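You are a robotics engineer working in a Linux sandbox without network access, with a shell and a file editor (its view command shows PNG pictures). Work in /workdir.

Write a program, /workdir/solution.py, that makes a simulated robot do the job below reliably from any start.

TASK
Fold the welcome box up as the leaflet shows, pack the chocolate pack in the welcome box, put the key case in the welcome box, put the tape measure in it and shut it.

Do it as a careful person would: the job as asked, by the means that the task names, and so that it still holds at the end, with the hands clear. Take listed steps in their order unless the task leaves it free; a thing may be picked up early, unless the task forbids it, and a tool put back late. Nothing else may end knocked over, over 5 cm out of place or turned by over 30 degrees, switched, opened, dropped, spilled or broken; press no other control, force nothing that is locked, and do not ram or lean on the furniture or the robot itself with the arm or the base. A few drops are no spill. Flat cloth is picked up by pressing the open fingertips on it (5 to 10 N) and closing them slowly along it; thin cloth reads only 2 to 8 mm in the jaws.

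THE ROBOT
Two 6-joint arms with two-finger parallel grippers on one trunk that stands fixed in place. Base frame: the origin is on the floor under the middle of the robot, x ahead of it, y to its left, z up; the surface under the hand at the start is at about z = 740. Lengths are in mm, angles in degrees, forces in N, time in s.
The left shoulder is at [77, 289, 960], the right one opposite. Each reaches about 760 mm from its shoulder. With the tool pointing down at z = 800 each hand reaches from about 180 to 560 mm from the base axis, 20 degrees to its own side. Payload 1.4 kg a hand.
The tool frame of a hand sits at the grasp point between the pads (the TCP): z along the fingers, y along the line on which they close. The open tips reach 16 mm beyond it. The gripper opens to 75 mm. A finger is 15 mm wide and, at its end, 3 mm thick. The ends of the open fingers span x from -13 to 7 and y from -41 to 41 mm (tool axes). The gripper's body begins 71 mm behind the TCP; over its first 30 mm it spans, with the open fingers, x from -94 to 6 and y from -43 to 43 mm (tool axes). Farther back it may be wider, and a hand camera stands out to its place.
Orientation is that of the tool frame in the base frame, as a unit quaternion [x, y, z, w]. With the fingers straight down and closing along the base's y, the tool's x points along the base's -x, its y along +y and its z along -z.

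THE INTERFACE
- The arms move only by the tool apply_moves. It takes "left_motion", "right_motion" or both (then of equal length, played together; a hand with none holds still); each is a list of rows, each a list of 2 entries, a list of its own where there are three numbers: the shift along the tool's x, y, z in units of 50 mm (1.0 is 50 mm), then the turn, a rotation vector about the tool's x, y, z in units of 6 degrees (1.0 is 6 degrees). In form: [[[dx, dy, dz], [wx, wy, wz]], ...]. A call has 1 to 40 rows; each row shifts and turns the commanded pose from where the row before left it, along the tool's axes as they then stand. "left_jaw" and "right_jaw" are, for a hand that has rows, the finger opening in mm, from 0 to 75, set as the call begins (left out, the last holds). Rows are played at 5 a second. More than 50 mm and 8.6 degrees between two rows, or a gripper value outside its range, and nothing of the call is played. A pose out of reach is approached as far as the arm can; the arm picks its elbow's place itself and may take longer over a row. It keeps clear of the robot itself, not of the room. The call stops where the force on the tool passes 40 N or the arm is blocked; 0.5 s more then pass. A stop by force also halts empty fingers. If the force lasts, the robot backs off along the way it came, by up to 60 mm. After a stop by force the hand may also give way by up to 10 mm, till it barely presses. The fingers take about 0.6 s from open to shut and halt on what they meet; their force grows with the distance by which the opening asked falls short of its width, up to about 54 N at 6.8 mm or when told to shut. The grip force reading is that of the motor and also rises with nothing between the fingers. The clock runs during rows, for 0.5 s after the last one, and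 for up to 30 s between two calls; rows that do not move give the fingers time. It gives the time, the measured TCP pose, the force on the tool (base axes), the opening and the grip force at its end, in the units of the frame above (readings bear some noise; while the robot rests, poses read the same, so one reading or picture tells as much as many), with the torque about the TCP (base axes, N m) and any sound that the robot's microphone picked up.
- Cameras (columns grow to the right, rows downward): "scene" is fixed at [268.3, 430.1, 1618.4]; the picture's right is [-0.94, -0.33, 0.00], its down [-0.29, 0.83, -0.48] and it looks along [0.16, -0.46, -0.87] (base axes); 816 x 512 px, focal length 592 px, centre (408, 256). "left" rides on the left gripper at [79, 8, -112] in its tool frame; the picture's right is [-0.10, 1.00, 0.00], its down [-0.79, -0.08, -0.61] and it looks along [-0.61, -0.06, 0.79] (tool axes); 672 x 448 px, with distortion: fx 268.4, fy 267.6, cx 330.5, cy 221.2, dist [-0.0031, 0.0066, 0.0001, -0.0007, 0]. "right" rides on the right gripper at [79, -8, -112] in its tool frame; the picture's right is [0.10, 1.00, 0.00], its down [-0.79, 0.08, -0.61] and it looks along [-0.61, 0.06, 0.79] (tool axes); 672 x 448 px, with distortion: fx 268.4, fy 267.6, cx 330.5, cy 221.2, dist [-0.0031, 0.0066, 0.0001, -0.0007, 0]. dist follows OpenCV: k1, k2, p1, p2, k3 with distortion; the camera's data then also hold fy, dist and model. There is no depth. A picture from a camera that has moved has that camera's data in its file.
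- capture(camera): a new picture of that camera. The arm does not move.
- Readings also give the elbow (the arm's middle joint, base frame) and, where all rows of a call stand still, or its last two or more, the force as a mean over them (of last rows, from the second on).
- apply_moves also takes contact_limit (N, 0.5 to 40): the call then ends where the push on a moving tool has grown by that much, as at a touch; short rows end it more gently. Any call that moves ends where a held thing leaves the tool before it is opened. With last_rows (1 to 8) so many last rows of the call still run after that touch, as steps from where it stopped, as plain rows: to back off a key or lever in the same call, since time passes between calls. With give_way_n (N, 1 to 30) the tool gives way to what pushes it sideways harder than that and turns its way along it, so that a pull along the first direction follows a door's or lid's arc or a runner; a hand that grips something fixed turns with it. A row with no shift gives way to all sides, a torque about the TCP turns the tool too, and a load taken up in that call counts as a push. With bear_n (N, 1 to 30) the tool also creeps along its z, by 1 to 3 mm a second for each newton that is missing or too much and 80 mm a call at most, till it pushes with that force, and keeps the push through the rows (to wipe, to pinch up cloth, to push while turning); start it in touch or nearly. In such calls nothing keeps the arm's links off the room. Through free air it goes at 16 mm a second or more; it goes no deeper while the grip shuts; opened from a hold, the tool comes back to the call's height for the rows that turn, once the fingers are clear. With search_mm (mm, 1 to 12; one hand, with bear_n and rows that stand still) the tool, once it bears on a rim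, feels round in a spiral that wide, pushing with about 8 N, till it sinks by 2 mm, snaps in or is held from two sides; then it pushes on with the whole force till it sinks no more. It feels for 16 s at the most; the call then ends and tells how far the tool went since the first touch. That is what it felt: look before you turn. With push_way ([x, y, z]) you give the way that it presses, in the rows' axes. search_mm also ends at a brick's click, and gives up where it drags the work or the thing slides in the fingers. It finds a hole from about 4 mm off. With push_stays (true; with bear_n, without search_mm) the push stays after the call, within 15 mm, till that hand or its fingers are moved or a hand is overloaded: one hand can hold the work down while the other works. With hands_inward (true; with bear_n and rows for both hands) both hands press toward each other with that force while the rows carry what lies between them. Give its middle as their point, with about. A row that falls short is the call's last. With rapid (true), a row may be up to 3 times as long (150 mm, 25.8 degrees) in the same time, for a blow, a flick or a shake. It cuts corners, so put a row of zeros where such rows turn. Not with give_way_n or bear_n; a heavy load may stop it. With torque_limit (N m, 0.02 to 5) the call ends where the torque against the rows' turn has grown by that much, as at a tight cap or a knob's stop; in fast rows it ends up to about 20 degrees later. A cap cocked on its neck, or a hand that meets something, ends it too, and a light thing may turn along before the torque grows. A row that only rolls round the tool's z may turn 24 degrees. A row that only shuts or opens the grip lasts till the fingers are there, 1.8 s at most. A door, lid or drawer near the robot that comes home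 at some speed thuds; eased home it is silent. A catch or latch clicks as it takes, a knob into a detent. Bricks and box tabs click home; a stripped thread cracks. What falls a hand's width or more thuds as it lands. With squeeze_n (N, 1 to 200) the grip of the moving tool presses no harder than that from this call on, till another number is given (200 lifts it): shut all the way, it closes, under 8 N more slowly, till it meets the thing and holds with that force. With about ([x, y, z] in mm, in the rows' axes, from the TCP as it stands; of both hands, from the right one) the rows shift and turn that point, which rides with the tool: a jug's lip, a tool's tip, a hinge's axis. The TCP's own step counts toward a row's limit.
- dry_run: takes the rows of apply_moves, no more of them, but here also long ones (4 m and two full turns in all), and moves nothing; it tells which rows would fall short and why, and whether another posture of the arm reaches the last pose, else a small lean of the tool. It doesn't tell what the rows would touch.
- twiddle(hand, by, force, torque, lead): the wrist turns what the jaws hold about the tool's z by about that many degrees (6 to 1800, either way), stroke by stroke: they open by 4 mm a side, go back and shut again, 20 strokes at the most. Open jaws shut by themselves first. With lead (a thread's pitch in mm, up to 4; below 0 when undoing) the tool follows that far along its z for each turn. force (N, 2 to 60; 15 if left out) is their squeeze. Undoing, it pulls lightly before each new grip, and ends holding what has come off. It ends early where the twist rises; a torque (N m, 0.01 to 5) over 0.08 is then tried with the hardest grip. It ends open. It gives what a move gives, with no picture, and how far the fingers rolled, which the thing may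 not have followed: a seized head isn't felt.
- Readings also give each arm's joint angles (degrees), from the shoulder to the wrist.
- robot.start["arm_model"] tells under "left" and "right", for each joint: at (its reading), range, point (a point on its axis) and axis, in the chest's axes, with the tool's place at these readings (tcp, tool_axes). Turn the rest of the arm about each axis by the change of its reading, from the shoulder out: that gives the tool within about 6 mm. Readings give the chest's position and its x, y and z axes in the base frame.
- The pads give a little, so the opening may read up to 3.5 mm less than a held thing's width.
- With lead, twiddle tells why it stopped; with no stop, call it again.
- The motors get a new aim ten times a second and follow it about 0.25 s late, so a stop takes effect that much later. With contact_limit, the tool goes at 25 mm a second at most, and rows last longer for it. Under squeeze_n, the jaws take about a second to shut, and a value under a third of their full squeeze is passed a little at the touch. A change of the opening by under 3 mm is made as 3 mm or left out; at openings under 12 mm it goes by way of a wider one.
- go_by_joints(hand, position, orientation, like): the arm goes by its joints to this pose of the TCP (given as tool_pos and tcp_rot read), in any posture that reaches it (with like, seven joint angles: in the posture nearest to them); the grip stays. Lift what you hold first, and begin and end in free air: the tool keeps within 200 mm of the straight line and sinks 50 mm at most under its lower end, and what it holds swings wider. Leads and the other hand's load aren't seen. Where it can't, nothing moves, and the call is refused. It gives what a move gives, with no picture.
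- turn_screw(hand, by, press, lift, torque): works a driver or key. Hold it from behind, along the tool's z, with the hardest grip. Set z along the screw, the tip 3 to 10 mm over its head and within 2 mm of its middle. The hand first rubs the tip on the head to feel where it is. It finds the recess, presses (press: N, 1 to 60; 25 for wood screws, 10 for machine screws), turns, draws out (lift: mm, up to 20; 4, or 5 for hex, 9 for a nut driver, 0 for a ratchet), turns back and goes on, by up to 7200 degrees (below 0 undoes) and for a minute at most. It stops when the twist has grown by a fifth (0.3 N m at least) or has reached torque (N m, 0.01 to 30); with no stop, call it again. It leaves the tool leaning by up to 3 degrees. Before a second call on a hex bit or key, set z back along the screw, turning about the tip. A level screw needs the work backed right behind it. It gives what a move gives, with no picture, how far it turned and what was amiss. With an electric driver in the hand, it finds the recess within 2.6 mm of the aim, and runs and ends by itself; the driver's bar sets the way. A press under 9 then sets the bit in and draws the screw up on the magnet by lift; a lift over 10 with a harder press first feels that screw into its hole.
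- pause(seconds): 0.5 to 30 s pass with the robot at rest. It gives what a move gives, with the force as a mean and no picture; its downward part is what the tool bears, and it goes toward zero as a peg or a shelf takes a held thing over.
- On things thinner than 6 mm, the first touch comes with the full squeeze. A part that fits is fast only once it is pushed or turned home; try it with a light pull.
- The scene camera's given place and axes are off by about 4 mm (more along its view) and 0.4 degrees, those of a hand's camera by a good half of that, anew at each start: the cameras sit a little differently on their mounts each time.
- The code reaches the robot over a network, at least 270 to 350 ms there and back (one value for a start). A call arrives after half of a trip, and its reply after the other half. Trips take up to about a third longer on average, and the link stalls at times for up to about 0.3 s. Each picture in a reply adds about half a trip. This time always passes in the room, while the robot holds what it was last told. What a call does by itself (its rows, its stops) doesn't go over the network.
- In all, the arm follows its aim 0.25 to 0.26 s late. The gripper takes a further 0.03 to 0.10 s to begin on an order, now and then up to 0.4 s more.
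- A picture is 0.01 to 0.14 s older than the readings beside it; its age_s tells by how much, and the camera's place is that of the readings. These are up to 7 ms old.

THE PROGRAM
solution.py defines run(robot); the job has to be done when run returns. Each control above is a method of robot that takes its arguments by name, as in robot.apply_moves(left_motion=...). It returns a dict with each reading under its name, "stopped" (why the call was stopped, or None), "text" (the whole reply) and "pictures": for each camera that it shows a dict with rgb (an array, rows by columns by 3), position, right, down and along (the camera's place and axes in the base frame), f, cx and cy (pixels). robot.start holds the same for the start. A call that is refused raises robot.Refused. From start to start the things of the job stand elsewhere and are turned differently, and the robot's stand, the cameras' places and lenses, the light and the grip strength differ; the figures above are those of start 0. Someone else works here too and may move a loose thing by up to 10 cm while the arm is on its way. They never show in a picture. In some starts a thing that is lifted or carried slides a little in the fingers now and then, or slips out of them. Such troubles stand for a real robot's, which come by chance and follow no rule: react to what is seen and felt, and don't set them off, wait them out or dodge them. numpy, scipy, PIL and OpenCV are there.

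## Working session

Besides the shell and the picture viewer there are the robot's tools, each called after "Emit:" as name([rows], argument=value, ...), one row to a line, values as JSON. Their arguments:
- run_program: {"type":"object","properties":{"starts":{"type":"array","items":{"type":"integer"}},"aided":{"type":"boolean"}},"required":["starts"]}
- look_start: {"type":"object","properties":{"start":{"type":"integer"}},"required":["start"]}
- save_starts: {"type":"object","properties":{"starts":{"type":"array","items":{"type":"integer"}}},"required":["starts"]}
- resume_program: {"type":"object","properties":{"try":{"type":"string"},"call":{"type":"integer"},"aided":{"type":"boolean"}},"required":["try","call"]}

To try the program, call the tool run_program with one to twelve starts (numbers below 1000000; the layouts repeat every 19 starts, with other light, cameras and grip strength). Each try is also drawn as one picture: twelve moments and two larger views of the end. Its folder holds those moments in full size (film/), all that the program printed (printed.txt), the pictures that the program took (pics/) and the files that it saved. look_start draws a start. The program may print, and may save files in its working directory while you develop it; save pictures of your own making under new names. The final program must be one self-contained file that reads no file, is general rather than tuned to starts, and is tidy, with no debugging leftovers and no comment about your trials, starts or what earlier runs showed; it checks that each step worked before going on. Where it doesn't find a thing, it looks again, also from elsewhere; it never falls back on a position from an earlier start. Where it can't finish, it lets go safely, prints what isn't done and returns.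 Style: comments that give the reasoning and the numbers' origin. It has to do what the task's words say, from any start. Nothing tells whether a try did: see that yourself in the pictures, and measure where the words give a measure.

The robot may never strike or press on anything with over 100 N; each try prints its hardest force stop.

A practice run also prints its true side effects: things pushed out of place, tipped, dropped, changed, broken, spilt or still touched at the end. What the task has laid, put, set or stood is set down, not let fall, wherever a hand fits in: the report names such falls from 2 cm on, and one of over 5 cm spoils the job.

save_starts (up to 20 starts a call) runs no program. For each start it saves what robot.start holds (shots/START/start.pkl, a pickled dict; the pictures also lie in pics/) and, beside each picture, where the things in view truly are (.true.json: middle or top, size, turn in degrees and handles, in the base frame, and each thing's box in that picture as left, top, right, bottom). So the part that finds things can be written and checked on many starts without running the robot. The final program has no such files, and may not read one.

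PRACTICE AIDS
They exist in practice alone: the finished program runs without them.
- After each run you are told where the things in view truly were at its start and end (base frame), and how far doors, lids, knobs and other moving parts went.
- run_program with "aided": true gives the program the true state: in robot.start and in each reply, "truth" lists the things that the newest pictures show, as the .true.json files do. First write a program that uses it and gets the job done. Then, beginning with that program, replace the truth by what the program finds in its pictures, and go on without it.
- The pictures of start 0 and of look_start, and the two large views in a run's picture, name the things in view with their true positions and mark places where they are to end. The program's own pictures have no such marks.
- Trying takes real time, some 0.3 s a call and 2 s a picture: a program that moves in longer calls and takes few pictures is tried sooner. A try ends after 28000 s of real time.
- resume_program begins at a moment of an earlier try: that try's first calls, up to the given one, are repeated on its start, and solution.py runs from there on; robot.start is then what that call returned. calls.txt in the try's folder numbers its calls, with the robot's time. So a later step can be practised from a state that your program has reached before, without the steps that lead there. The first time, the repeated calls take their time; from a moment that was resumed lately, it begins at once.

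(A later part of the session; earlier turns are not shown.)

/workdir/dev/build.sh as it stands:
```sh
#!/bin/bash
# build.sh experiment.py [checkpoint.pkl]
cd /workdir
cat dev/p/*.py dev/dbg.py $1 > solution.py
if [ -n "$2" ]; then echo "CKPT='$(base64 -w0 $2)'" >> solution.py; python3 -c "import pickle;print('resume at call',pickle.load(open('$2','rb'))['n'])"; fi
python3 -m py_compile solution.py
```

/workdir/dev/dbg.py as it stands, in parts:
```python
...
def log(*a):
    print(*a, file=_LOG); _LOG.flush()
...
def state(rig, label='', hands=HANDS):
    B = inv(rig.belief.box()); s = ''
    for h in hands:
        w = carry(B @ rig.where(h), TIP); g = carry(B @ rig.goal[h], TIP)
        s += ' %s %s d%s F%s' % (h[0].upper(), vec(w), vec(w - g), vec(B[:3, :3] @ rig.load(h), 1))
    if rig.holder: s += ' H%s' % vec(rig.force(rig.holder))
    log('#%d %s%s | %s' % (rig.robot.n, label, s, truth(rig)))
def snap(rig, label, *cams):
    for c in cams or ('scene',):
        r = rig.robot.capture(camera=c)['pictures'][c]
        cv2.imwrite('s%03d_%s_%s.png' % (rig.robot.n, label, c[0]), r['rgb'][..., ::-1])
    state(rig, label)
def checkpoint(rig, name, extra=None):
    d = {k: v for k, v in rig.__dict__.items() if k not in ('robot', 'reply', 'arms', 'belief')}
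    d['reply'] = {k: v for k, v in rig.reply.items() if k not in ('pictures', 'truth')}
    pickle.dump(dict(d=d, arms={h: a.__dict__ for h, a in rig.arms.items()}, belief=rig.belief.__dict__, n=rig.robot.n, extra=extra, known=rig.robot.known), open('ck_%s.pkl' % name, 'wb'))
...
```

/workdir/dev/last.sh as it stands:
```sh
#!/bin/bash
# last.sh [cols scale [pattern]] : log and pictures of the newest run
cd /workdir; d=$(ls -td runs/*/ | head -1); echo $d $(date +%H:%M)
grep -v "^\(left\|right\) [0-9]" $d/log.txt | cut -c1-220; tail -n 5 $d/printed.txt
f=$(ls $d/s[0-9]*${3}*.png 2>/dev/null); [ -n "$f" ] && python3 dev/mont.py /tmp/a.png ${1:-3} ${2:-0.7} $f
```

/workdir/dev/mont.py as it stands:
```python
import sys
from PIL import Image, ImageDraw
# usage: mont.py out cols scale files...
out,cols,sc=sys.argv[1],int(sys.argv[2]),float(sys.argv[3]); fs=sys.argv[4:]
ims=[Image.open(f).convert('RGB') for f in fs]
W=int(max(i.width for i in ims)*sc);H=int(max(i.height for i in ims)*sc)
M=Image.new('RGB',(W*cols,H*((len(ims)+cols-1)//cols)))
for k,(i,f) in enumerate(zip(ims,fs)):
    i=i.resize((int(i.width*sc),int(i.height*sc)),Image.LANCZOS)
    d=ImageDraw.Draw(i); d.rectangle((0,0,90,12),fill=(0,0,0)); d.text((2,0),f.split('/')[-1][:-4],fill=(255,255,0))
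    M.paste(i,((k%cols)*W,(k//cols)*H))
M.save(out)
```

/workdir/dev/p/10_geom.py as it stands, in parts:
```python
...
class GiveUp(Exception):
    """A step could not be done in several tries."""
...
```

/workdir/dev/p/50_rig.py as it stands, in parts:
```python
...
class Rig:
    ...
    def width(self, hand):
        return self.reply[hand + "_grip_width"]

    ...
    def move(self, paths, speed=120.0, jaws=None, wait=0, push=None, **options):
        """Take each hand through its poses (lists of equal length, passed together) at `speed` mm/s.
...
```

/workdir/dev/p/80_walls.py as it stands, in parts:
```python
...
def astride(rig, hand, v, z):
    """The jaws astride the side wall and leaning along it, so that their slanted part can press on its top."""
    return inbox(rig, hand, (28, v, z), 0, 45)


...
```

Emit:
run_program(starts=[1,5], aided=true)

```text
start 1: the program ran to its end; ended at 670 s after 294 calls; force stops 2, the hardest at 40 N; side effects: none; picture: runs/061_start1/film.png
truly, at the start (base frame, mm): welcome box middle [394.0, -95.0, 741.0], turned -72.0 degrees; chocolate pack middle [463.0, -464.0, 748.0], turned -21.0 degrees; welcome box inside top [398.0, -94.0, 743.0], turned -72.0 degrees; key case middle [566.0, 205.0, 748.0], turned 32.0 degrees; tape measure middle [651.0, 312.0, 748.0], turned -134.0 degrees; welcome box front wall middle [306.0, -125.0, 741.0], turned to 0.0 degrees (shut 90.0, open 0.0); welcome box right front ear middle [347.0, -244.0, 741.0], turned to -0.0 degrees (shut 90.0, open 0.0); welcome box right outer wall middle [438.0, -226.0, 741.0], turned to -0.0 degrees (shut 90.0, open 0.0); welcome box right wall top middle [450.0, -262.0, 741.0], turned to 0.0 degrees (shut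 90.0, open 0.0); welcome box back wall middle [483.0, -66.0, 741.0], turned to -0.0 degrees (shut 90.0, open 0.0); welcome box right back ear middle [521.0, -186.0, 741.0], turned to 0.0 degrees (shut 90.0, open 0.0); welcome box right inner wall middle [461.0, -298.0, 741.0], turned to 0.0 degrees (shut 90.0, open 0.0); welcome box left front ear middle [267.0, -5.0, 741.0], turned to -0.0 degrees (shut 90.0, open 0.0); welcome box left outer wall middle [350.0, 36.0, 741.0], turned to -0.0 degrees (shut 90.0, open 0.0); welcome box left back ear middle [442.0, 54.0, 741.0], turned to 0.0 degrees (shut 90.0, open 0.0); welcome box left wall top middle [338.0, 71.0, 741.0], turned to 0.0 degrees (shut 90.0, open 0.0)
truly, at the end (base frame, mm): welcome box middle [353.0, -38.0, 741.0], turned -77.0 degrees; chocolate pack middle [463.0, -464.0, 748.0], turned -21.0 degrees; welcome box inside top [357.0, -37.0, 743.0], turned -77.0 degrees; key case middle [501.0, 418.0, 748.0], turned -14.0 degrees; tape measure middle [651.0, 312.0, 748.0], turned -134.0 degrees; welcome box left lid wing middle [407.0, 95.0, 866.0], turned to -0.0 degrees (shut 90.0, open 0.0); welcome box right lid wing middle [455.0, -135.0, 867.0], turned to 10.0 degrees (shut 90.0, open 0.0); welcome box right front ear middle [336.0, -154.0, 779.0], turned to 70.4 degrees (shut 90.0, open 0.0); welcome box left wall top middle [321.0, 105.0, 798.0], turned to 50.8 degrees (shut 90.0, open 0.0); welcome box left inner wall middle [328.0, 72.0, 811.0], turned to 62.5 degrees (shut 90.0, open 0.0); welcome box right inner wall middle [400.0, -246.0, 742.0], turned to -0.0 degrees (shut 90.0, open 0.0); welcome box right wall top middle [392.0, -210.0, 742.0], turned to 0.0 degrees (shut 90.0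, open 0.0); welcome box right back ear middle [413.0, -129.0, 779.0], turned to 86.6 degrees (shut 90.0, open 0.0); welcome box right outer wall middle [384.0, -173.0, 741.0], turned to -0.0 degrees (shut 90.0, open 0.0); welcome box left outer wall middle [325.0, 84.0, 768.0], turned to 50.3 degrees (shut 90.0, open 0.0); welcome box tuck flap middle [451.0, -16.0, 952.0], turned to -1.2 degrees (shut 90.0, open 0.0)
truly, parts that move: welcome box front wall turns from 90 (shut) to 0 (open) degrees: 0 at the start, 0 to 143.3 on the way, 77.2 at the end; welcome box right front ear turns from 90 (shut) to 0 (open) degrees: -0 at the start, -18.8 to 145.1 on the way, 70.4 at the end; welcome box right outer wall turns from 90 (shut) to 0 (open) degrees: -0 at the start, -0 to 0.5 on the way, -0 at the end; welcome box right wall top turns from 90 (shut) to 0 (open) degrees: 0 at the start, 0 to 0.1 on the way, 0 at the end; welcome box back wall turns from 90 (shut) to 0 (open) degrees: -0 at the start, -0 to 146.2 on the way, 80.3 at the end; welcome box right back ear turns from 90 (shut) to 0 (open) degrees: 0 at the start, -26.8 to 146.6 on the way, 86.6 at the end; welcome box right inner wall turns from 90 (shut) to 0 (open) degrees: 0 at the start, 0 to 0 on the way, -0 at the end; welcome box left front ear turns from 90 (shut) to 0 (open) degrees: -0 at the start, -18.8 to 152.5 on the way, 87.9 at the end
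rolling the left side wall: stopped in row 1 (right hand): the force on the tool passed its limit at 40 N (the readings are from after the stop); the commanded pose is now the measured one; trying again
rolling the left side wall: stopped in row 1 (right hand): the force on the tool passed its limit at 40 N (the readings are from after the stop); the commanded pose is now the measured one; trying again
rolling the left side wall: an arm fell short of its pose; trying again
gave up rolling the left side wall

start 5: the program ran to its end; ended at 904 s after 406 calls; force stops 0; side effects: none; picture: runs/061_start5/film.png
truly, at the start (base frame, mm): welcome box middle [352.0, 148.0, 741.0], turned -116.0 degrees; chocolate pack middle [512.0, -251.0, 748.0], turned 112.0 degrees; welcome box inside top [355.0, 147.0, 743.0], turned -116.0 degrees; key case middle [371.0, 472.0, 748.0], turned -120.0 degrees; tape measure middle [569.0, 359.0, 748.0], turned 15.0 degrees; welcome box right wall top middle [274.0, -10.0, 741.0], turned to 0.0 degrees (shut 90.0, open 0.0); welcome box right inner wall middle [258.0, -43.0, 741.0], turned to 0.0 degrees (shut 90.0, open 0.0); welcome box right outer wall middle [291.0, 24.0, 741.0], turned to -0.0 degrees (shut 90.0, open 0.0); welcome box right back ear middle [379.0, -6.0, 741.0], turned to 0.0 degrees (shut 90.0, open 0.0); welcome box right front ear middle [213.0, 76.0, 741.0], turned to -0.0 degrees (shut 90.0, open 0.0); welcome box right lid wing middle [467.0, -39.0, 741.0], turned to 0.0 degrees (shut 90.0, open 0.0); welcome box back wall middle [436.0, 107.0, 741.0], turned to -0.0 degrees (shut 90.0, open 0.0); welcome box front wall middle [268.0, 189.0, 741.0], turned to 0.0 degrees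 (shut 90.0, open 0.0); welcome box lid middle [518.0, 67.0, 741.0], turned to -0.0 degrees (shut 90.0, open 0.0); welcome box left outer wall middle [413.0, 272.0, 741.0], turned to -0.0 degrees (shut 90.0, open 0.0); welcome box left back ear middle [490.0, 221.0, 741.0], turned to 0.0 degrees (shut 90.0, open 0.0)
truly, at the end (base frame, mm): welcome box right wall top middle [411.0, -101.0, 811.0], turned to 89.8 degrees (shut 90.0, open 0.0); welcome box left wall top middle [429.0, 99.0, 810.0], turned to 90.7 degrees (shut 90.0, open 0.0); welcome box right outer wall middle [410.0, -104.0, 776.0], turned to 89.6 degrees (shut 90.0, open 0.0); welcome box right lid wing middle [413.0, -93.0, 782.0], turned to 89.2 degrees (shut 90.0, open 0.0); welcome box left outer wall middle [430.0, 102.0, 776.0], turned to 89.6 degrees (shut 90.0, open 0.0); welcome box right inner wall middle [411.0, -97.0, 777.0], turned to 89.6 degrees (shut 90.0, open 0.0); welcome box left lid wing middle [430.0, 91.0, 782.0], turned to 89.2 degrees (shut 90.0, open 0.0); welcome box left inner wall middle [429.0, 95.0, 776.0], turned to 88.7 degrees (shut 90.0, open 0.0); welcome box lid middle [420.0, -1.0, 808.0], turned to 91.3 degrees (shut 90.0, open 0.0); welcome box front wall middle [361.0, 5.0, 776.0], turned to 89.3 degrees (shut 90.0, open 0.0); welcome box tuck flap middle [364.0, 4.0, 775.0], turned to 88.4 degrees (shut 90.0, open 0.0); welcome box back wall middle [478.0, -6.0, 776.0], turned to 91.0 degrees (shut 90.0, open 0.0)
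truly, parts that move: welcome box right wall top turns from 90 (shut) to 0 (open) degrees: 0 at the start, 0 to 99.6 on the way, 89.8 at the end; welcome box right inner wall turns from 90 (shut) to 0 (open) degrees: 0 at the start, -5.7 to 109.7 on the way, 89.6 at the end; welcome box right outer wall turns from 90 (shut) to 0 (open) degrees: -0 at the start, -0 to 90.4 on the way, 89.6 at the end; welcome box right back ear turns from 90 (shut) to 0 (open) degrees: 0 at the start, -23.1 to 146.5 on the way, 89.5 at the end; welcome box right front ear turns from 90 (shut) to 0 (open) degrees: -0 at the start, -22.2 to 154.6 on the way, 89.6 at the end; welcome box right lid wing turns from 90 (shut) to 0 (open) degrees: 0 at the start, 0 to 149.4 on the way, 89.2 at the end; welcome box back wall turns from 90 (shut) to 0 (open) degrees: -0 at the start, -0 to 144.8 on the way, 91 at the end; welcome box front wall turns from 90 (shut) to 0 (open) degrees: 0 at the start, 0 to 144.5 on the way, 89.3 at the end
```

```bash
cd /workdir; cut -c1-230 runs/061_start1/log.txt | grep -v "^\(left\|right\) [0-9]" | sed -n '1,400p' | awk '/folding the left ears/{f=1} f' | head -90
```

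```text
>> folding the left ears
#145 ear L (42,73,19) d(4,3,1) F(1.3,-1.6,-0.6) H(0,0,19) | F=83 B=73 Lfe=-8 Lbe=143 Rfe=-8 Rbe=-9 box 410,-2,741 y0 t0
#149 ear L (-39,72,18) d(-5,-1,1) F(-1.4,-0.7,-0.7) H(-2,1,21) | F=76 B=73 Lfe=152 Lbe=84 Rfe=-8 Rbe=-9 box 411,-5,741 y0 t0
#157 inspected | Lfe=91 Lbe=84 Rfe=-8 box 411,-5,741 y0 t0
>> folding the right ears
#164 ear R (42,-74,16) d(1,-4,-4) F(1.7,2.0,-0.3) H(0,0,18) | F=76 B=71 Lfe=91 Lbe=84 Rfe=-8 Rbe=146 box 411,-5,741 y0 t0
#168 ear R (-40,-76,17) d(-4,-3,-4) F(-1.4,3.2,-2.1) H(-1,1,19) | F=77 B=71 Lfe=91 Lbe=84 Rfe=142 Rbe=87 box 411,-3,741 y0 t0
#176 inspected | Lfe=91 Lbe=84 Rfe=85 Rbe=87 box 411,-3,741 y0 t0
>> rolling the left side wall
#179 pinch 2.5 2.2 L (-71,53,50) d(0,1,-1) F(0.2,-1.0,-1.8) R (94,-112,108) d(-2,0,-1) F(0.9,0.7,-0.9) | F=77 B=66 Lfe=90 Lbe=84 Rbe=87 Rw=23 box 409,-3,742 y0 t0
#181 upright L (-60,52,50) d(-2,0,-2) F(-0.2,0.6,-4.2) R (47,-113,113) d(-2,0,-1) F(2.3,2.0,-2.0) | F=91 B=87 lid=6 Lfe=90 Lbe=84 Rfe=85 Rbe=87 Rw=23 box 409,-4,742 y0 t0
#188 inspected | Lfe=90 Lbe=84 Rfe=85 Rbe=87 Rw=10 box 409,-2,741 y0 t0
#199 thrust L (-3,227,3) d(1,-2,0) F(0.1,-6.5,1.3) H(1,-2,16) | F=86 B=85 Lfe=90 Lbe=84 Rfe=85 Rbe=87 box 409,-2,741 y0 t0
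#200 lifted L (-4,209,56) d(0,-12,7) F(0.3,-5.3,-1.9) H(0,-3,18) | F=86 B=85 Lfe=90 Lbe=84 Lt=24 Li=21 Rfe=85 Rbe=87 box 409,-2,741 y0 t0
#202 let go L (-5,251,53) d(-1,0,0) F(-0.0,0.3,0.9) H(1,1,17) | F=86 B=85 Lt=9 Li=8 Rfe=85 Rbe=87 Rw=10 box 409,-2,741 y0 t0
#204 under L (-3,213,37) d(1,1,0) F(-0.1,-0.4,-0.2) H(1,0,18) | F=86 B=85 Lfe=90 Lbe=84 Lo=2 Lt=10 Li=8 Rfe=85 Rbe=87 box 409,-2,741 y0 t0
#205 pinch 2.2 L (-3,219,35) d(1,0,1) F(-0.4,0.4,0.4) H(1,1,17) | F=86 B=85 Lfe=90 Lbe=84 Lo=7 Lt=14 Li=12 Rfe=85 Rbe=87 box 409,-2,741 y0 t0
#206 swung L (-4,111,120) d(0,4,-1) F(-0.3,-2.1,4.2) H(1,1,18) | F=86 B=84 Lfe=90 Lbe=89 Lo=88 Lt=3 Li=-8 Rfe=85 Rbe=87 box 410,-1,742 y0 t0
#212 behind L (-6,217,55) d(-2,0,0) F(0.7,-0.5,-0.3) H(1,1,19) | F=86 B=84 Lfe=90 Lbe=84 Lo=48 Lt=8 Li=-1 Rfe=85 Rbe=87 box 409,-1,741 y0 t0
#213 roll L (-6,113,101) d(-2,-1,2) F(1.1,-2.3,-2.4) H(1,2,18) | F=86 B=83 Lfe=90 Lbe=90 Lo=90 Lt=17 Li=7 Rfe=85 Rbe=87 box 409,-1,741 y0 t0
#214 roll L (-7,88,79) d(-3,-4,-1) F(1.3,-1.2,-4.7) H(1,1,17) | F=86 B=83 Lfe=90 Lbe=90 Lo=90 Lt=52 Li=15 Rfe=85 Rbe=87 box 409,-1,741 y0 t0
#215 roll 90 L (-7,81,69) d(-3,1,-3) F(-0.5,-0.4,-1.0) H(2,1,18) | F=86 B=83 Lfe=90 Lbe=90 Lo=90 Lt=72 Li=15 Rfe=85 Rbe=87 box 409,-1,741 y0 t0
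#216 roll 105 L (-7,80,60) d(-3,-1,-3) F(-1.1,-0.2,0.9) H(0,1,19) | F=86 B=84 Lfe=90 Lbe=90 Lo=90 Lt=85 Li=17 Rfe=85 Rbe=87 box 409,-1,741 y0 t0
#217 roll 120 L (-6,80,54) d(-2,-2,1) F(0.8,-0.9,-2.9) H(0,0,19) | F=86 B=84 Lfe=90 Lbe=90 Lo=90 Lt=89 Li=24 Rfe=85 Rbe=87 box 409,-1,741 y0 t0
#218 roll 135 L (-5,84,43) d(-1,-1,1) F(1.0,-1.1,-3.9) H(0,0,18) | F=86 B=84 Lfe=90 Lbe=90 Lo=90 Lt=91 Li=39 Rfe=85 Rbe=87 box 409,-1,741 y0 t0
#219 roll 150 L (-4,88,33) d(0,0,0) F(0.6,-1.1,-3.8) H(1,0,19) | F=86 B=85 Lfe=90 Lbe=90 Lo=90 Lt=93 Li=54 Rfe=85 Rbe=87 box 409,-1,741 y0 t0
   #221 STOPPED stopped in row 1 (right hand): the force on the tool passed its limit at 40 N (the readings are from after the stop); the commanded pose is now the measured one [-0.7, 2.0, -0.3] [-0.9, -1.8, 3.5]
SNAG stopped in row 1 (right hand): the force on the tool passed its limit at 40 N (the readings are from after the stop); the commanded pose is now the measured one
#230 inspected | tuck=-1 Lfe=89 Lbe=84 Lo=52 Lt=54 Li=52 Rfe=81 Rw=10 box 401,-2,741 y6 t0
>> rolling the left side wall
#236 raised L (-3,85,85) d(1,-1,1) F(-0.0,-2.3,0.0) H(0,0,18) | F=84 B=84 Lfe=91 Lbe=91 Lo=90 Lt=54 Li=52 Rfe=81 Rbe=87 box 401,-2,741 y6 t0
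#237 roll 90 L (-10,87,64) d(-6,6,-8) F(-1.1,-0.3,1.2) H(0,0,18) | F=84 B=84 Lfe=91 Lbe=88 Lo=79 Lt=56 Li=52 Rfe=81 Rbe=87 box 401,-3,741 y6 t0
#238 roll 105 L (-10,84,57) d(-6,4,-6) F(-0.4,-0.6,0.1) H(1,0,17) | F=84 B=84 Lfe=91 Lbe=88 Lo=82 Lt=60 Li=56 Rfe=81 Rbe=87 box 401,-3,741 y6 t0
#239 roll 120 L (-9,83,48) d(-5,1,-5) F(-1.4,-0.1,2.0) H(0,1,19) | F=84 B=84 Lfe=90 Lbe=89 Lo=86 Lt=64 Li=62 Rfe=81 Rbe=87 box 401,-3,741 y6 t0
#240 roll 135 L (-9,84,37) d(-5,0,-6) F(-0.7,-0.4,0.6) H(0,0,18) | F=84 B=84 Lfe=90 Lbe=89 Lo=88 Lt=72 Li=67 Rfe=81 Rbe=87 box 401,-3,741 y6 t0
#241 roll 150 L (-9,88,28) d(-5,0,-5) F(-0.6,-0.3,0.3) H(1,2,17) | F=84 B=84 Lfe=89 Lbe=89 Lo=88 Lt=79 Li=74 Rfe=81 Rbe=87 box 401,-3,741 y6 t0
   #245 STOPPED stopped in row 1 (left hand): the held thing left the tool; the commanded pose is now the measured one [0.0, 0.2, -0.8] [0.5, 0.1, -0.7]
#247 squeezed 8.8 L (20,98,17) d(-8,-1,-4) F(-1.6,1.4,-7.6) H(2,2,16) | F=84 B=84 Lfe=90 Lbe=90 Lo=90 Lt=71 Li=109 Rfe=81 Rbe=87 box 402,-4,741 y6 t0
#250 pressed L (14,96,11) d(-14,-4,-8) F(-4.9,2.9,-6.7) H(2,1,15) | F=84 B=84 Lfe=90 Lbe=90 Lo=90 Lt=70 Li=109 Rfe=81 Rbe=87 box 402,-4,741 y6 t0
#259 inspected | tuck=-1 Lfe=90 Lbe=90 Lo=90 Lt=69 Li=109 Rfe=81 Rw=10 box 402,-4,741 y6 t0
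>> rolling the left side wall
   #270 STOPPED stopped in row 1 (right hand): the force on the tool passed its limit at 40 N (the readings are from after the stop); the commanded pose is now the measured one [-0.5, 0.6, -0.7] [0.1, 0.8, 0.2]
SNAG stopped in row 1 (right hand): the force on the tool passed its limit at 40 N (the readings are from after the stop); the commanded pose is now the measured one
#279 inspected | tuck=-1 Lfe=88 Lbe=84 Lo=52 Lt=51 Li=62 Rfe=81 Rw=10 box 390,-5,741 y14 t0
>> rolling the left side wall
   #285 ["left hand out of reach, approached as far as the arm can: row 1 (row 1: the arm would meet the robot's body; short by 16.0 mm and 1.0 degrees)"]
SNAG an arm fell short of its pose
#294 inspected | tuck=-1 Lo=50 Lt=51 Li=62 Rfe=70 Rbe=87 Rw=10 box 353,-38,741 y13 t0
GAVE UP GiveUp('rolling the left side wall')
end tuck=-1 Lo=50 Lt=51 Li=62 Rfe=70 Rbe=87 Rw=10 box 353,-38,741 y13 t0 t 668.5
```

```bash
cd /workdir; cut -c1-230 runs/061_start5/log.txt | grep -E "inspected|>>|SNAG|STOP|gauge|grip" | sed 's/L (.*| //' | cut -c1-170
```

```text
gauge [-6.9  2.2  0.2]
>> moving the chocolate pack aside
#45 grip 49.8 9.1 R (316,-289,1) d(-3,0,-3) F(-0.3,-0.4,0.9) |  box 352,148,741 y-26 t0
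>> turning the blank
#64 inspected |  box 399,5,742 y-86 t0
>> folding the back wall
#97 inspected | F=1 B=83 lid=-6 tuck=-2 Rbe=-10 box 399,3,741 y-86 t0
>> folding the front wall
#119 inspected | F=86 B=81 lid=-6 tuck=-1 Lfe=-9 Rfe=-9 Rbe=-8 box 402,-3,741 y-86 t0
>> turning the box back
#128 inspected | tuck=-1 Lfe=-9 Rfe=-9 Rbe=-8 box 411,-3,741 y-18 t0
>> turning the box back
#137 inspected | Lfe=-9 Rfe=-9 Rbe=-8 box 415,-3,742 y0 t0
>> folding the left ears
#156 inspected | Lfe=91 Lbe=91 Rfe=-9 box 415,-5,741 y0 t0
>> folding the right ears
#175 inspected | Lfe=91 Lbe=90 Rfe=92 Rbe=87 box 416,-2,741 y0 t0
>> rolling the left side wall
#187 inspected | Lfe=91 Lbe=90 Rfe=92 Rbe=87 Rw=10 box 412,4,741 y-2 t0
   #222 STOPPED stopped in row 1 (left hand): the held thing left the tool; the commanded pose is now the measured one [0.4, 0.5, 0.3] [-0.1, -0.1, -0.2]
#236 inspected | Lfe=90 Lo=90 Lt=91 Li=88 Rfe=92 Rbe=87 Rw=10 box 420,2,741 y-4 t0
>> opening the lid
#248 inspected | Lfe=90 Lbe=90 Lo=90 Lt=91 Li=88 Rfe=92 Rbe=87 Rw=10 box 420,2,741 y-4 t0
>> rolling the right side wall
   #283 STOPPED stopped in row 3 (right hand): the held thing left the tool; the commanded pose is now the measured one [-0.2, 0.6, 0.4] [-0.5, 0.0, 0.1]
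#297 inspected | Lfe=90 Lo=90 Lt=91 Li=89 Rfe=90 Rbe=90 Ro=90 Rt=90 Ri=90 Rw=10 box 426,4,741 y-2 t0
>> packing the chocolate pack
#303 grip 49.8 9.6 R (77,-437,2) d(-3,0,-2) F(-0.2,0.1,0.7) | F=89 lid=-19 tuck=-1 Lfe=90 Lbe=90 Lo=90 Lt=91 Li=89 Rbe=90 Rw=10 box 426,4,741 y-2 t0
#313 inspected | Lfe=90 Lo=90 Lt=91 Li=89 Rfe=90 Rbe=90 Ro=90 Rt=90 Ri=90 Rw=10 box 426,4,741 y-2 t0
>> packing the key case
#321 grip 47.9 13.3 F=89 B=89 lid=-19 tuck=-1 Lfe=90 Lo=90 Rfe=90 Rbe=90 Ro=90 Rt=90 Rw=10 box 426,4,741 y-2 t0
#333 inspected | Lfe=90 Lo=90 Lt=91 Li=89 Rfe=90 Rbe=90 Ro=90 Rt=90 Ri=90 Rw=10 box 426,4,741 y-2 t0
>> packing the tape measure
#340 grip 51.6 15.2 Lfe=90 Lbe=90 Lo=90 Lt=91 Li=89 Rfe=90 Rbe=90 Ro=90 Rt=90 Rw=10 box 426,4,741 y-2 t0
#352 inspected | Lfe=90 Lo=90 Lt=91 Li=89 Lw=1 Rfe=90 Rbe=90 Ro=90 Rt=90 Ri=90 Rw=10 box 426,1,741 y-3 t0
>> folding the wings
#364 inspected | tuck=-1 Lfe=90 Lo=90 Lt=91 Li=89 Lw=55 Rfe=90 Ro=90 Rt=90 Ri=90 Rw=55 box 425,0,741 y-3 t0
>> squaring the wings
#377 inspected | tuck=1 Lfe=90 Lo=90 Lt=91 Li=89 Lw=87 Rfe=90 Ro=90 Rt=90 Ri=90 Rw=89 box 423,0,741 y-4 t0
>> folding the tuck flap
#388 inspected | tuck=56 Lfe=90 Lo=90 Lt=91 Li=89 Lw=87 Rfe=90 Ro=90 Rt=90 Ri=90 Rw=89 box 422,-1,741 y-5 t0
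>> shutting the lid
#406 inspected | Lfe=90 Lo=90 Lt=91 Li=89 Lw=89 Rfe=90 Rbe=90 Ro=90 Rt=90 Ri=90 Rw=89 box 420,-1,741 y-5 t0
```

```bash
cd /workdir; grep -B3 "passed its limit" runs/0[45]*/log.txt | cut -c1-250 | tail -40; sed -n '218,224p;268,272p' runs/061_start1/calls.txt | cut -c1-400; grep -A8 "roll 150" runs/061_start5/log.txt | cut -c1-200
```

```text
runs/040_start2/log.txt-     {'left outer': -0.0, 'left top': 145.9, 'left inner': 24.8, 'right outer': 89.6, 'right top': 94.8, 'right inner': 85.3, 'front': 87.8, 'back': 88.3}
runs/040_start2/log.txt-#259 shut w9.2 L (27,92,17) d(2,-7,2) F(0.2,0.5,-12.6) | F=88 B=89 Lfe=99 Lbe=99 Lt=129 Li=44 Lw=1 Rfe=90 Ro=90 Rt=95 Ri=85 box 399,9,741 y10 t0
runs/040_start2/log.txt-     {'left outer': -0.0, 'left top': 128.6, 'left inner': 44.4, 'right outer': 89.6, 'right top': 94.8, 'right inner': 85.3, 'front': 87.9, 'back': 89.1}
runs/040_start2/log.txt:   #260 STOPPED stopped in row 2 (left hand): the force on the tool passed its limit at 69 N (the readings are from after the stop); the commanded pose is now the measured one
--
runs/040_start2/log.txt-chest position: [0.1, 0.0, 959.9]
runs/040_start2/log.txt-chest axes: [[1.0, 0.0, 0.0], [0.0, 1.0, 0.0], [0.0, 0.0, 1.0]]
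runs/040_start2/log.txt-stops so far: 2, the hardest at 69 N
runs/040_start2/log.txt:stopped in row 2 (left hand): the force on the tool passed its limit at 69 N (the readings are from after the stop); the commanded pose is now the measured one
--
runs/055_start2/log.txt-SNAG the fingers missed the flap
runs/055_start2/log.txt-#113 inspected |  box 374,61,742 y-88 t0
runs/055_start2/log.txt->> folding the front wall
runs/055_start2/log.txt:   #117 STOPPED stopped in row 4 (left hand): the force on the tool passed its limit at 45 N (the readings are from after the stop); the commanded pose is now the measured one
runs/055_start2/log.txt:SNAG stopped in row 4 (left hand): the force on the tool passed its limit at 45 N (the readings are from after the stop); the commanded pose is now the measured one
--
runs/055_start2/log.txt-SNAG the fingers missed the flap
runs/055_start2/log.txt-#172 inspected |  box 359,106,742 y-89 t0
runs/055_start2/log.txt->> folding the front wall
runs/055_start2/log.txt:   #176 STOPPED stopped in row 5 (left hand): the force on the tool passed its limit at 42 N (the readings are from after the stop); the commanded pose is now the measured one
runs/055_start2/log.txt:SNAG stopped in row 5 (left hand): the force on the tool passed its limit at 42 N (the readings are from after the stop); the commanded pose is now the measured one
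--
runs/057_start2/log.txt-#197 roll L (0,110,98) d(0,-1,-0) F(0.3,-1.5,-1.3) | F=73 B=71 Lfe=103 Lbe=98 Lo=93 Lt=15 Li=5 Rfe=98 Rbe=93 box 408,3,741 y0 t0
runs/057_start2/log.txt-#198 roll L (0,86,80) d(0,-5,2) F(0.5,-1.0,-4.9) | F=73 B=71 Lfe=107 Lbe=106 Lo=95 Lt=43 Li=14 Rfe=98 Rbe=93 box 408,3,741 y0 t0
runs/057_start2/log.txt-#203 rolled 37.0 L (3,85,48) d(3,-3,16) F(5.8,-1.4,-11.4) | F=72 B=71 Lfe=97 Lbe=97 Lo=92 Lt=30 Li=102 Rfe=98 Rbe=93 box 409,3,741 y0 t0
runs/057_start2/log.txt:   #204 STOPPED stopped in row 2 (right hand): the force on the tool passed its limit at 40 N (the readings are from after the stop); the commanded pose is now the measured one
runs/057_start2/log.txt:SNAG stopped in row 2 (right hand): the force on the tool passed its limit at 40 N (the readings are from after the stop); the commanded pose is now the measured one
--
runs/059_start2/log.txt-#214 roll 120 L (3,84,54) d(3,1,1) F(-1.5,0.1,0.9) | F=86 B=84 Lfe=90 Lbe=90 Lo=90 Lt=90 Li=24 Lw=9 Rfe=92 Rbe=86 box 407,0,741 y-1 t0
runs/059_start2/log.txt-#215 roll 135 L (3,82,44) d(3,-2,2) F(-1.7,0.3,1.5) | F=86 B=85 Lfe=89 Lbe=90 Lo=88 Lt=94 Li=36 Lw=9 Rfe=92 Rbe=86 box 407,0,741 y-1 t0
runs/059_start2/log.txt-#216 roll 150 L (3,87,35) d(3,-1,2) F(-1.8,0.3,0.2) | F=86 B=86 Lfe=90 Lbe=93 Lo=90 Lt=96 Li=50 Rfe=92 Rbe=86 box 407,0,741 y-1 t0
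runs/059_start2/log.txt:   #218 STOPPED stopped in row 2 (right hand): the force on the tool passed its limit at 40 N (the readings are from after the stop); the commanded pose is now the measured one
runs/059_start2/log.txt:SNAG stopped in row 2 (right hand): the force on the tool passed its limit at 40 N (the readings are from after the stop); the commanded pose is now the measured one
218 519.5 s apply_moves
219 521.0 s apply_moves
220 522.6 s apply_moves
221 523.7 s apply_moves
222 524.9 s apply_moves
223 526.8 s apply_moves
224 530.9 s apply_moves
268 615.6 s apply_moves
269 617.5 s apply_moves
270 618.6 s apply_moves
271 619.8 s apply_moves
272 621.6 s apply_moves
#218 roll 150 L (-3,88,36) d(1,0,3) F(1.6,-1.7,-4.2) H(1,1,18) | F=86 B=86 Lfe=91 Lbe=90 Lo=90 Lt=98 Li=47 Rfe=92 Rbe=87 box 411,6,741 y-1 t0
   #222 STOPPED stopped in row 1 (left hand): the held thing left the tool; the commanded pose is now the measured one [0.4, 0.5, 0.3] [-0.1, -0.1, -0.2]
   #222 ['heard: click, click']
#224 squeezed 8.8 L (16,100,14) d(-12,1,-7) F(-0.3,0.7,-8.8) H(1,0,19) | F=88 B=88 Lfe=90 Lbe=90 Lo=90 Lt=91 Li=89 Rfe=92 Rbe=87 box 420,2,741 y-4 t0
#227 pressed L (12,102,8) d(-16,2,-11) F(-1.6,1.2,-15.4) H(1,1,18) | F=88 B=88 Lfe=90 Lbe=90 Lo=90 Lt=91 Li=88 Rfe=92 Rbe=87 box 420,2,741 y-4 t0
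#236 inspected | Lfe=90 Lo=90 Lt=91 Li=88 Rfe=92 Rbe=87 Rw=10 box 420,2,741 y-4 t0
>> opening the lid
#248 inspected | Lfe=90 Lbe=90 Lo=90 Lt=91 Li=88 Rfe=92 Rbe=87 Rw=10 box 420,2,741 y-4 t0
>> rolling the right side wall
--
#279 roll 150 R (-4,-87,35) d(0,1,1) F(0.9,0.9,-5.1) H(0,0,19) | F=88 Lfe=90 Lbe=90 Lo=90 Lt=91 Li=88 Rfe=90 Rbe=90 Ro=90 Rt=99 Ri=47 box 421,1,741 y-4 t0
   #283 STOPPED stopped in row 3 (right hand): the held thing left the tool; the commanded pose is now the measured one [-0.2, 0.6, 0.4] [-0.5, 0.0, 0.1]
#285 squeezed 8.8 R (16,-99,14) d(-12,0,-7) F(-0.3,-1.1,-8.3) H(1,-1,18) | F=88 Lfe=90 Lbe=90 Lo=90 Lt=91 Li=88 Rfe=90 Rbe=90 Ro=90 Rt=72 Ri=108 box 426,4,741 y-2 t0
   #288 ['heard: click, click']
#288 pressed R (11,-100,6) d(-17,0,-13) F(-1.5,-1.9,-13.3) H(2,-1,17) | F=89 Lfe=90 Lbe=90 Lo=90 Lt=91 Li=89 Rfe=90 Rbe=90 Ro=90 Rt=90 Ri=90 box 426,4,741 y-2 t0
#297 inspected | Lfe=90 Lo=90 Lt=91 Li=89 Rfe=90 Rbe=90 Ro=90 Rt=90 Ri=90 Rw=10 box 426,4,741 y-2 t0
>> packing the chocolate pack
#303 grip 49.8 9.6 R (77,-437,2) d(-3,0,-2) F(-0.2,0.1,0.7) | F=89 lid=-19 tuck=-1 Lfe=90 Lbe=90 Lo=90 Lt=91 Li=89 Rbe=90 Rw=10 box 426,4,741 y-2 t0
#308 down R (3,-2,3) d(-1,-2,-2) F(-0.0,0.1,0.4) | F=89 B=89 Lfe=90 Lbe=90 Lo=90 Li=89 Rfe=90 Rbe=90 Ro=90 Rt=90 Ri=90 box 426,4,741 y-2 t0
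```

```bash
cd /workdir; ls runs/061_start1/ck* | tr '\n' ' '; cat > dev/e28.py <<'E'
def lock_side(rig, hand):
    rig.move({hand: astride(rig, hand, 92, 28)}, 60, jaws={hand: 28}, push={hand: np.zeros(3)})
    checkpoint(rig, '%03d' % rig.robot.n)
    snap(rig, 'a', 'scene', 'left', 'right')
    log(rig.reply['text'])
    try:
        for v, z, j in ((93.5, 27.5, 25), (95, 27, 22), (96.5, 26.5, 19), (98, 26, 16)):
            rig.move({hand: astride(rig, hand, v, z)}, 60, jaws={hand: j}, wait=2)
            state(rig, 'j%d' % j); log(rig.reply['left_force'], rig.reply['left_torque'], rig.reply['right_torque'], rig.width(hand), rig.reply['left_grip_force'])
    except Snag:
        log(rig.reply['text']); state(rig, 'stopped')
    snap(rig, 'b', 'scene', 'left', 'right')
    raise GiveUp('x')
E
cat dev/stub.py dev/e28.py > /tmp/e.py; dev/build.sh /tmp/e.py runs/061_start1/ck_188.pkl 2>&1 || true
```

```text
runs/061_start1/ck_038.pkl runs/061_start1/ck_054.pkl runs/061_start1/ck_065.pkl runs/061_start1/ck_098.pkl runs/061_start1/ck_120.pkl runs/061_start1/ck_129.pkl runs/061_start1/ck_138.pkl runs/061_start1/ck_157.pkl runs/061_start1/ck_176.pkl runs/061_start1/ck_230.pkl runs/061_start1/ck_259.pkl runs/061_start1/ck_279.pkl base64: runs/061_start1/ck_188.pkl: No such file or directory
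Traceback (most recent call last):
  File "<string>", line 1, in <module>
    import pickle;print('resume at call',pickle.load(open('runs/061_start1/ck_188.pkl','rb'))['n'])
                                                     ~~~~^^^^^^^^^^^^^^^^^^^^^^^^^^^^^^^^^^^
FileNotFoundError: [Errno 2] No such file or directory: 'runs/061_start1/ck_188.pkl'
```

```bash
cd /workdir; dev/build.sh /tmp/e.py runs/061_start1/ck_176.pkl
```

```text
resume at call 176
```

Emit:
resume_program(try="061_start1", call=176, aided=true)

```text
start 1: the program ran to its end; ended at 532 s after 54 calls; force stops 0; side effects: welcome box is still touched; welcome box left side is still touched; welcome box left inner is still touched; picture: runs/062_start1/film.png
truly, at the start (base frame, mm): welcome box middle [394.0, -95.0, 741.0], turned -72.0 degrees; chocolate pack middle [463.0, -464.0, 748.0], turned -21.0 degrees; welcome box inside top [398.0, -94.0, 743.0], turned -72.0 degrees; key case middle [566.0, 205.0, 748.0], turned 32.0 degrees; tape measure middle [651.0, 312.0, 748.0], turned -134.0 degrees; welcome box front wall middle [306.0, -125.0, 741.0], turned to 0.0 degrees (shut 90.0, open 0.0); welcome box right front ear middle [347.0, -244.0, 741.0], turned to -0.0 degrees (shut 90.0, open 0.0); welcome box right outer wall middle [438.0, -226.0, 741.0], turned to -0.0 degrees (shut 90.0, open 0.0); welcome box right wall top middle [450.0, -262.0, 741.0], turned to 0.0 degrees (shut 90.0, open 0.0); welcome box back wall middle [483.0, -66.0, 741.0], turned to -0.0 degrees (shut 90.0, open 0.0); welcome box right back ear middle [521.0, -186.0, 741.0], turned to 0.0 degrees (shut 90.0, open 0.0); welcome box right inner wall middle [461.0, -298.0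, 741.0], turned to 0.0 degrees (shut 90.0, open 0.0); welcome box left front ear middle [267.0, -5.0, 741.0], turned to -0.0 degrees (shut 90.0, open 0.0); welcome box left outer wall middle [350.0, 36.0, 741.0], turned to -0.0 degrees (shut 90.0, open 0.0); welcome box left back ear middle [442.0, 54.0, 741.0], turned to 0.0 degrees (shut 90.0, open 0.0); welcome box left wall top middle [338.0, 71.0, 741.0], turned to 0.0 degrees (shut 90.0, open 0.0)
truly, at the end (base frame, mm): welcome box middle [416.0, -3.0, 741.0], turned -93.0 degrees; chocolate pack middle [463.0, -464.0, 748.0], turned -21.0 degrees; key case middle [501.0, 418.0, 748.0], turned -14.0 degrees; tape measure middle [651.0, 312.0, 748.0], turned -134.0 degrees; welcome box left inner wall middle [420.0, 89.0, 779.0], turned to 97.8 degrees (shut 90.0, open 0.0); welcome box left outer wall middle [421.0, 100.0, 776.0], turned to 90.1 degrees (shut 90.0, open 0.0); welcome box left front ear middle [385.0, 99.0, 777.0], turned to 90.0 degrees (shut 90.0, open 0.0); welcome box left wall top middle [421.0, 97.0, 812.0], turned to 73.6 degrees (shut 90.0, open 0.0); welcome box left back ear middle [456.0, 95.0, 777.0], turned to 89.7 degrees (shut 90.0, open 0.0); welcome box right front ear middle [375.0, -103.0, 777.0], turned to 85.0 degrees (shut 90.0, open 0.0); welcome box right back ear middle [446.0, -106.0, 777.0], turned to 86.9 degrees (shut 90.0, open 0.0); welcome box right outer wall middle [409.0, -140.0, 742.0], turned to 0.2 degrees (shut 90.0, open 0.0); welcome box front wall middle [354.0, 0.0, 776.0], turned to 85.7 degrees (shut 90.0, open 0.0); welcome box back wall middle [477.0, -6.0, 776.0], turned to 85.7 degrees (shut 90.0, open 0.0); welcome box right wall top middle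 [407.0, -178.0, 742.0], turned to 0.1 degrees (shut 90.0, open 0.0); welcome box left lid wing middle [492.0, 111.0, 868.0], turned to -0.0 degrees (shut 90.0, open 0.0)
truly, parts that move: welcome box front wall turns from 90 (shut) to 0 (open) degrees: 0 at the start, 0 to 143.3 on the way, 85.7 at the end; welcome box right front ear turns from 90 (shut) to 0 (open) degrees: -0 at the start, -18.8 to 145.1 on the way, 85 at the end; welcome box right outer wall turns from 90 (shut) to 0 (open) degrees: -0 at the start, -0 to 0.3 on the way, 0.2 at the end; welcome box right wall top turns from 90 (shut) to 0 (open) degrees: 0 at the start, 0 to 0.1 on the way, 0.1 at the end; welcome box back wall turns from 90 (shut) to 0 (open) degrees: -0 at the start, -0 to 146.2 on the way, 85.7 at the end; welcome box right back ear turns from 90 (shut) to 0 (open) degrees: 0 at the start, -26.8 to 146.6 on the way, 86.9 at the end; welcome box right inner wall turns from 90 (shut) to 0 (open) degrees: 0 at the start, 0 to 0 on the way, -0 at the end; welcome box left front ear turns from 90 (shut) to 0 (open) degrees: -0 at the start, -18.8 to 152.5 on the way, 90 at the end
gave up x
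```

```bash
cd /workdir; dev/last.sh 3 0.8 | tail -48
```

```text
#199 thrust L (-3,227,2) d(1,-2,0) F(0.1,-6.5,0.8) H(0,-2,17) | F=86 B=86 Lfe=90 Lbe=84 Rfe=85 Rbe=87 box 409,-1,741 y1 t0
#200 lifted L (-5,210,56) d(-1,-10,7) F(0.3,-5.6,-2.0) H(0,-3,17) | F=86 B=86 Lfe=90 Lbe=84 Lo=1 Lt=24 Li=19 Rfe=85 Rbe=87 box 409,-1,741 y1 t0
#202 let go L (-6,251,52) d(-2,0,-0) F(-0.2,-0.0,0.2) H(1,1,16) | F=86 B=86 lid=-1 Lt=9 Li=6 Rfe=85 Rbe=87 Rw=10 box 409,-1,741 y1 t0
#204 under L (-2,214,36) d(2,1,-1) F(-0.6,-0.3,0.1) H(1,0,16) | F=86 B=86 Lfe=90 Lbe=84 Lo=2 Lt=10 Li=7 Rfe=85 Rbe=87 box 409,-1,741 y1 t0
#205 pinch 2.2 L (-2,220,35) d(2,1,1) F(-0.3,-0.4,-0.3) H(1,0,17) | F=86 B=86 Lfe=90 Lbe=84 Lo=6 Lt=15 Li=11 Rfe=85 Rbe=87 box 409,-1,741 y1 t0
#206 swung L (-3,111,122) d(1,4,-0) F(-0.5,-2.1,3.4) H(0,1,19) | F=86 B=85 Lfe=90 Lbe=89 Lo=88 Lt=2 Li=-8 Rfe=85 Rbe=87 box 411,0,742 y0 t0
#212 behind L (-6,217,54) d(-2,0,-1) F(-0.8,0.0,-0.4) H(1,2,18) | F=86 B=85 Lfe=90 Lbe=84 Lo=48 Lt=8 Li=-1 Rfe=85 Rbe=87 box 410,0,741 y0 t0
#213 roll L (-4,113,102) d(0,0,3) F(0.6,-2.1,-2.0) H(1,1,17) | F=86 B=84 Lfe=90 Lbe=90 Lo=90 Lt=17 Li=6 Rfe=85 Rbe=87 box 410,0,741 y0 t0
#214 roll L (-6,88,79) d(-2,-3,-1) F(2.0,-2.1,-6.2) H(0,2,16) | F=86 B=84 Lfe=90 Lbe=90 Lo=90 Lt=52 Li=14 Rfe=85 Rbe=87 box 410,0,741 y0 t0
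#215 roll 90 L (-7,83,68) d(-3,2,-4) F(-0.8,-0.6,-0.5) H(0,0,18) | F=86 B=84 Lfe=90 Lbe=90 Lo=90 Lt=75 Li=14 Rfe=85 Rbe=87 box 410,0,741 y0 t0
#216 roll 105 L (-6,80,60) d(-2,0,-3) F(-0.9,-0.3,-0.0) H(0,0,18) | F=86 B=84 Lfe=90 Lbe=90 Lo=90 Lt=89 Li=12 Rfe=85 Rbe=87 box 410,0,741 y0 t0
#217 roll 120 L (-6,80,53) d(-2,-2,0) F(-0.3,-0.6,-0.9) H(0,0,18) | F=86 B=84 Lfe=90 Lbe=90 Lo=90 Lt=92 Li=21 Rfe=85 Rbe=87 box 410,0,741 y0 t0
#218 roll 135 L (-4,83,44) d(0,-1,2) F(0.3,-1.0,-2.9) H(0,0,19) | F=86 B=85 Lfe=90 Lbe=90 Lo=90 Lt=93 Li=35 Rfe=85 Rbe=87 box 410,0,741 y0 t0
#219 roll 150 L (-3,89,32) d(1,1,-1) F(-2.0,-0.5,-0.6) H(0,0,18) | F=86 B=85 Lfe=90 Lbe=90 Lo=90 Lt=95 Li=53 Rfe=85 Rbe=87 box 410,0,741 y0 t0
#223 a L (19,94,23) d(-9,2,-5) F(3.6,-0.5,-2.6) R (-9,-63,-0) d(-4,-6,-5) F(-1.1,-0.2,-16.2) H(0,2,16) | F=86 B=86 Lfe=90 Lbe=90 Lo=90 Lt=97 Li=64 Rfe=85 Rbe=87 box 415,-2,741 y-2 t0
time_s: 522.3
left_tool_pos: [411.2, 82.5, 784.1]
left_tcp_rot: [0.01, 0.922, 0.012, 0.387]
left_force: [-3.8, 0.2, 1.1]
left_torque: [0.0, 0.05, 0.02]
left_grip_width: 27.2
left_grip_force: 4.0
left_joint angles: [40.1, 28.7, 0.0, 127.9, -14.1, 118.1, 29.1]
left_elbow: [172.0, 206.3, 1192.0]
right_tool_pos: [392.2, -58.7, 759.5]
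right_tcp_rot: [-0.005, 0.971, 0.088, 0.22]
right_force: [0.5, 2.3, 16.2]
right_torque: [0.03, -0.03, 0.01]
right_grip_width: 0.0
right_grip_force: 38.1
right_joint angles: [35.1, 33.6, 0.0, 118.3, 1.3, 96.0, 33.0]
right_elbow: [196.1, -204.9, 1180.1]
left joints allow a turn about the tool's z of: [150.0, -90.0]
right joints allow a turn about the tool's z of: [80.0, -160.0]
chest position: [-0.3, 0.1, 960.0]
chest axes: [[1.0, 0.0, 0.0003], [0.0, 1.0, -0.0001], [-0.0003, 0.0001, 1.0]]
#224 j25 L (19,94,23) d(-9,1,-5) F(3.5,-0.2,-2.9) R (-9,-62,-0) d(-4,-5,-5) F(-1.0,-0.3,-16.1) H(1,1,18) | F=86 B=86 Lfe=90 Lbe=90 Lo=89 Lt=95 Li=68 Rfe=85 Rbe=87 box 415,-2,741 y-2 t0
[-3.5, 2.2, 3.4] [-0.17, 0.02, -0.07] [0.0, -0.02, 0.02] 25.6 7.2
#225 j22 L (19,94,23) d(-9,-1,-4) F(3.4,-0.0,-2.8) R (-9,-62,-0) d(-4,-5,-5) F(-1.0,-0.3,-16.1) H(1,2,17) | F=86 B=86 Lfe=90 Lbe=90 Lo=90 Lt=87 Li=77 Rfe=85 Rbe=87 box 415,-2,741 y-3 t0
[-4.1, 2.0, 4.2] [-0.3, 0.04, -0.18] [-0.02, -0.02, -0.02] 23.6 15.6
#226 j19 L (20,96,23) d(-8,-1,-3) F(3.3,0.0,-2.7) R (-9,-62,-0) d(-4,-5,-5) F(-1.1,-0.3,-15.9) H(1,1,17) | F=86 B=86 Lfe=90 Lbe=90 Lo=90 Lt=80 Li=87 Rfe=85 Rbe=87 box 415,-2,741 y-3 t0
[-4.4, 2.4, 4.6] [-0.34, -0.01, -0.16] [0.02, -0.04, -0.02] 20.9 16.3
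#227 j16 L (21,97,24) d(-7,-1,-2) F(1.9,0.3,-1.0) R (-8,-62,-0) d(-3,-5,-5) F(-1.2,-0.3,-16.0) H(2,1,16) | F=86 B=86 Lfe=90 Lbe=90 Lo=90 Lt=74 Li=97 Rfe=85 Rbe=87 box 415,-3,741 y-3 t0
[-4.0, 2.1, 4.5] [-0.18, 0.02, -0.1] [-0.02, -0.01, 0.0] 17.1 11.3
#230 b L (21,97,24) d(-7,-1,-2) F(1.9,0.3,-1.0) R (-8,-62,-0) d(-3,-5,-5) F(-1.2,-0.3,-16.0) H(2,1,16) | F=86 B=86 Lfe=90 Lbe=90 Lo=90 Lt=74 Li=98 Rfe=85 Rbe=87 box 416,-3,741 y-3 t0
GAVE UP GiveUp('x')
end F=86 B=86 Lfe=90 Lbe=90 Lo=90 Lt=74 Li=98 Rfe=85 Rbe=87 box 416,-3,741 y-3 t0 t 529.8
gave up x
```

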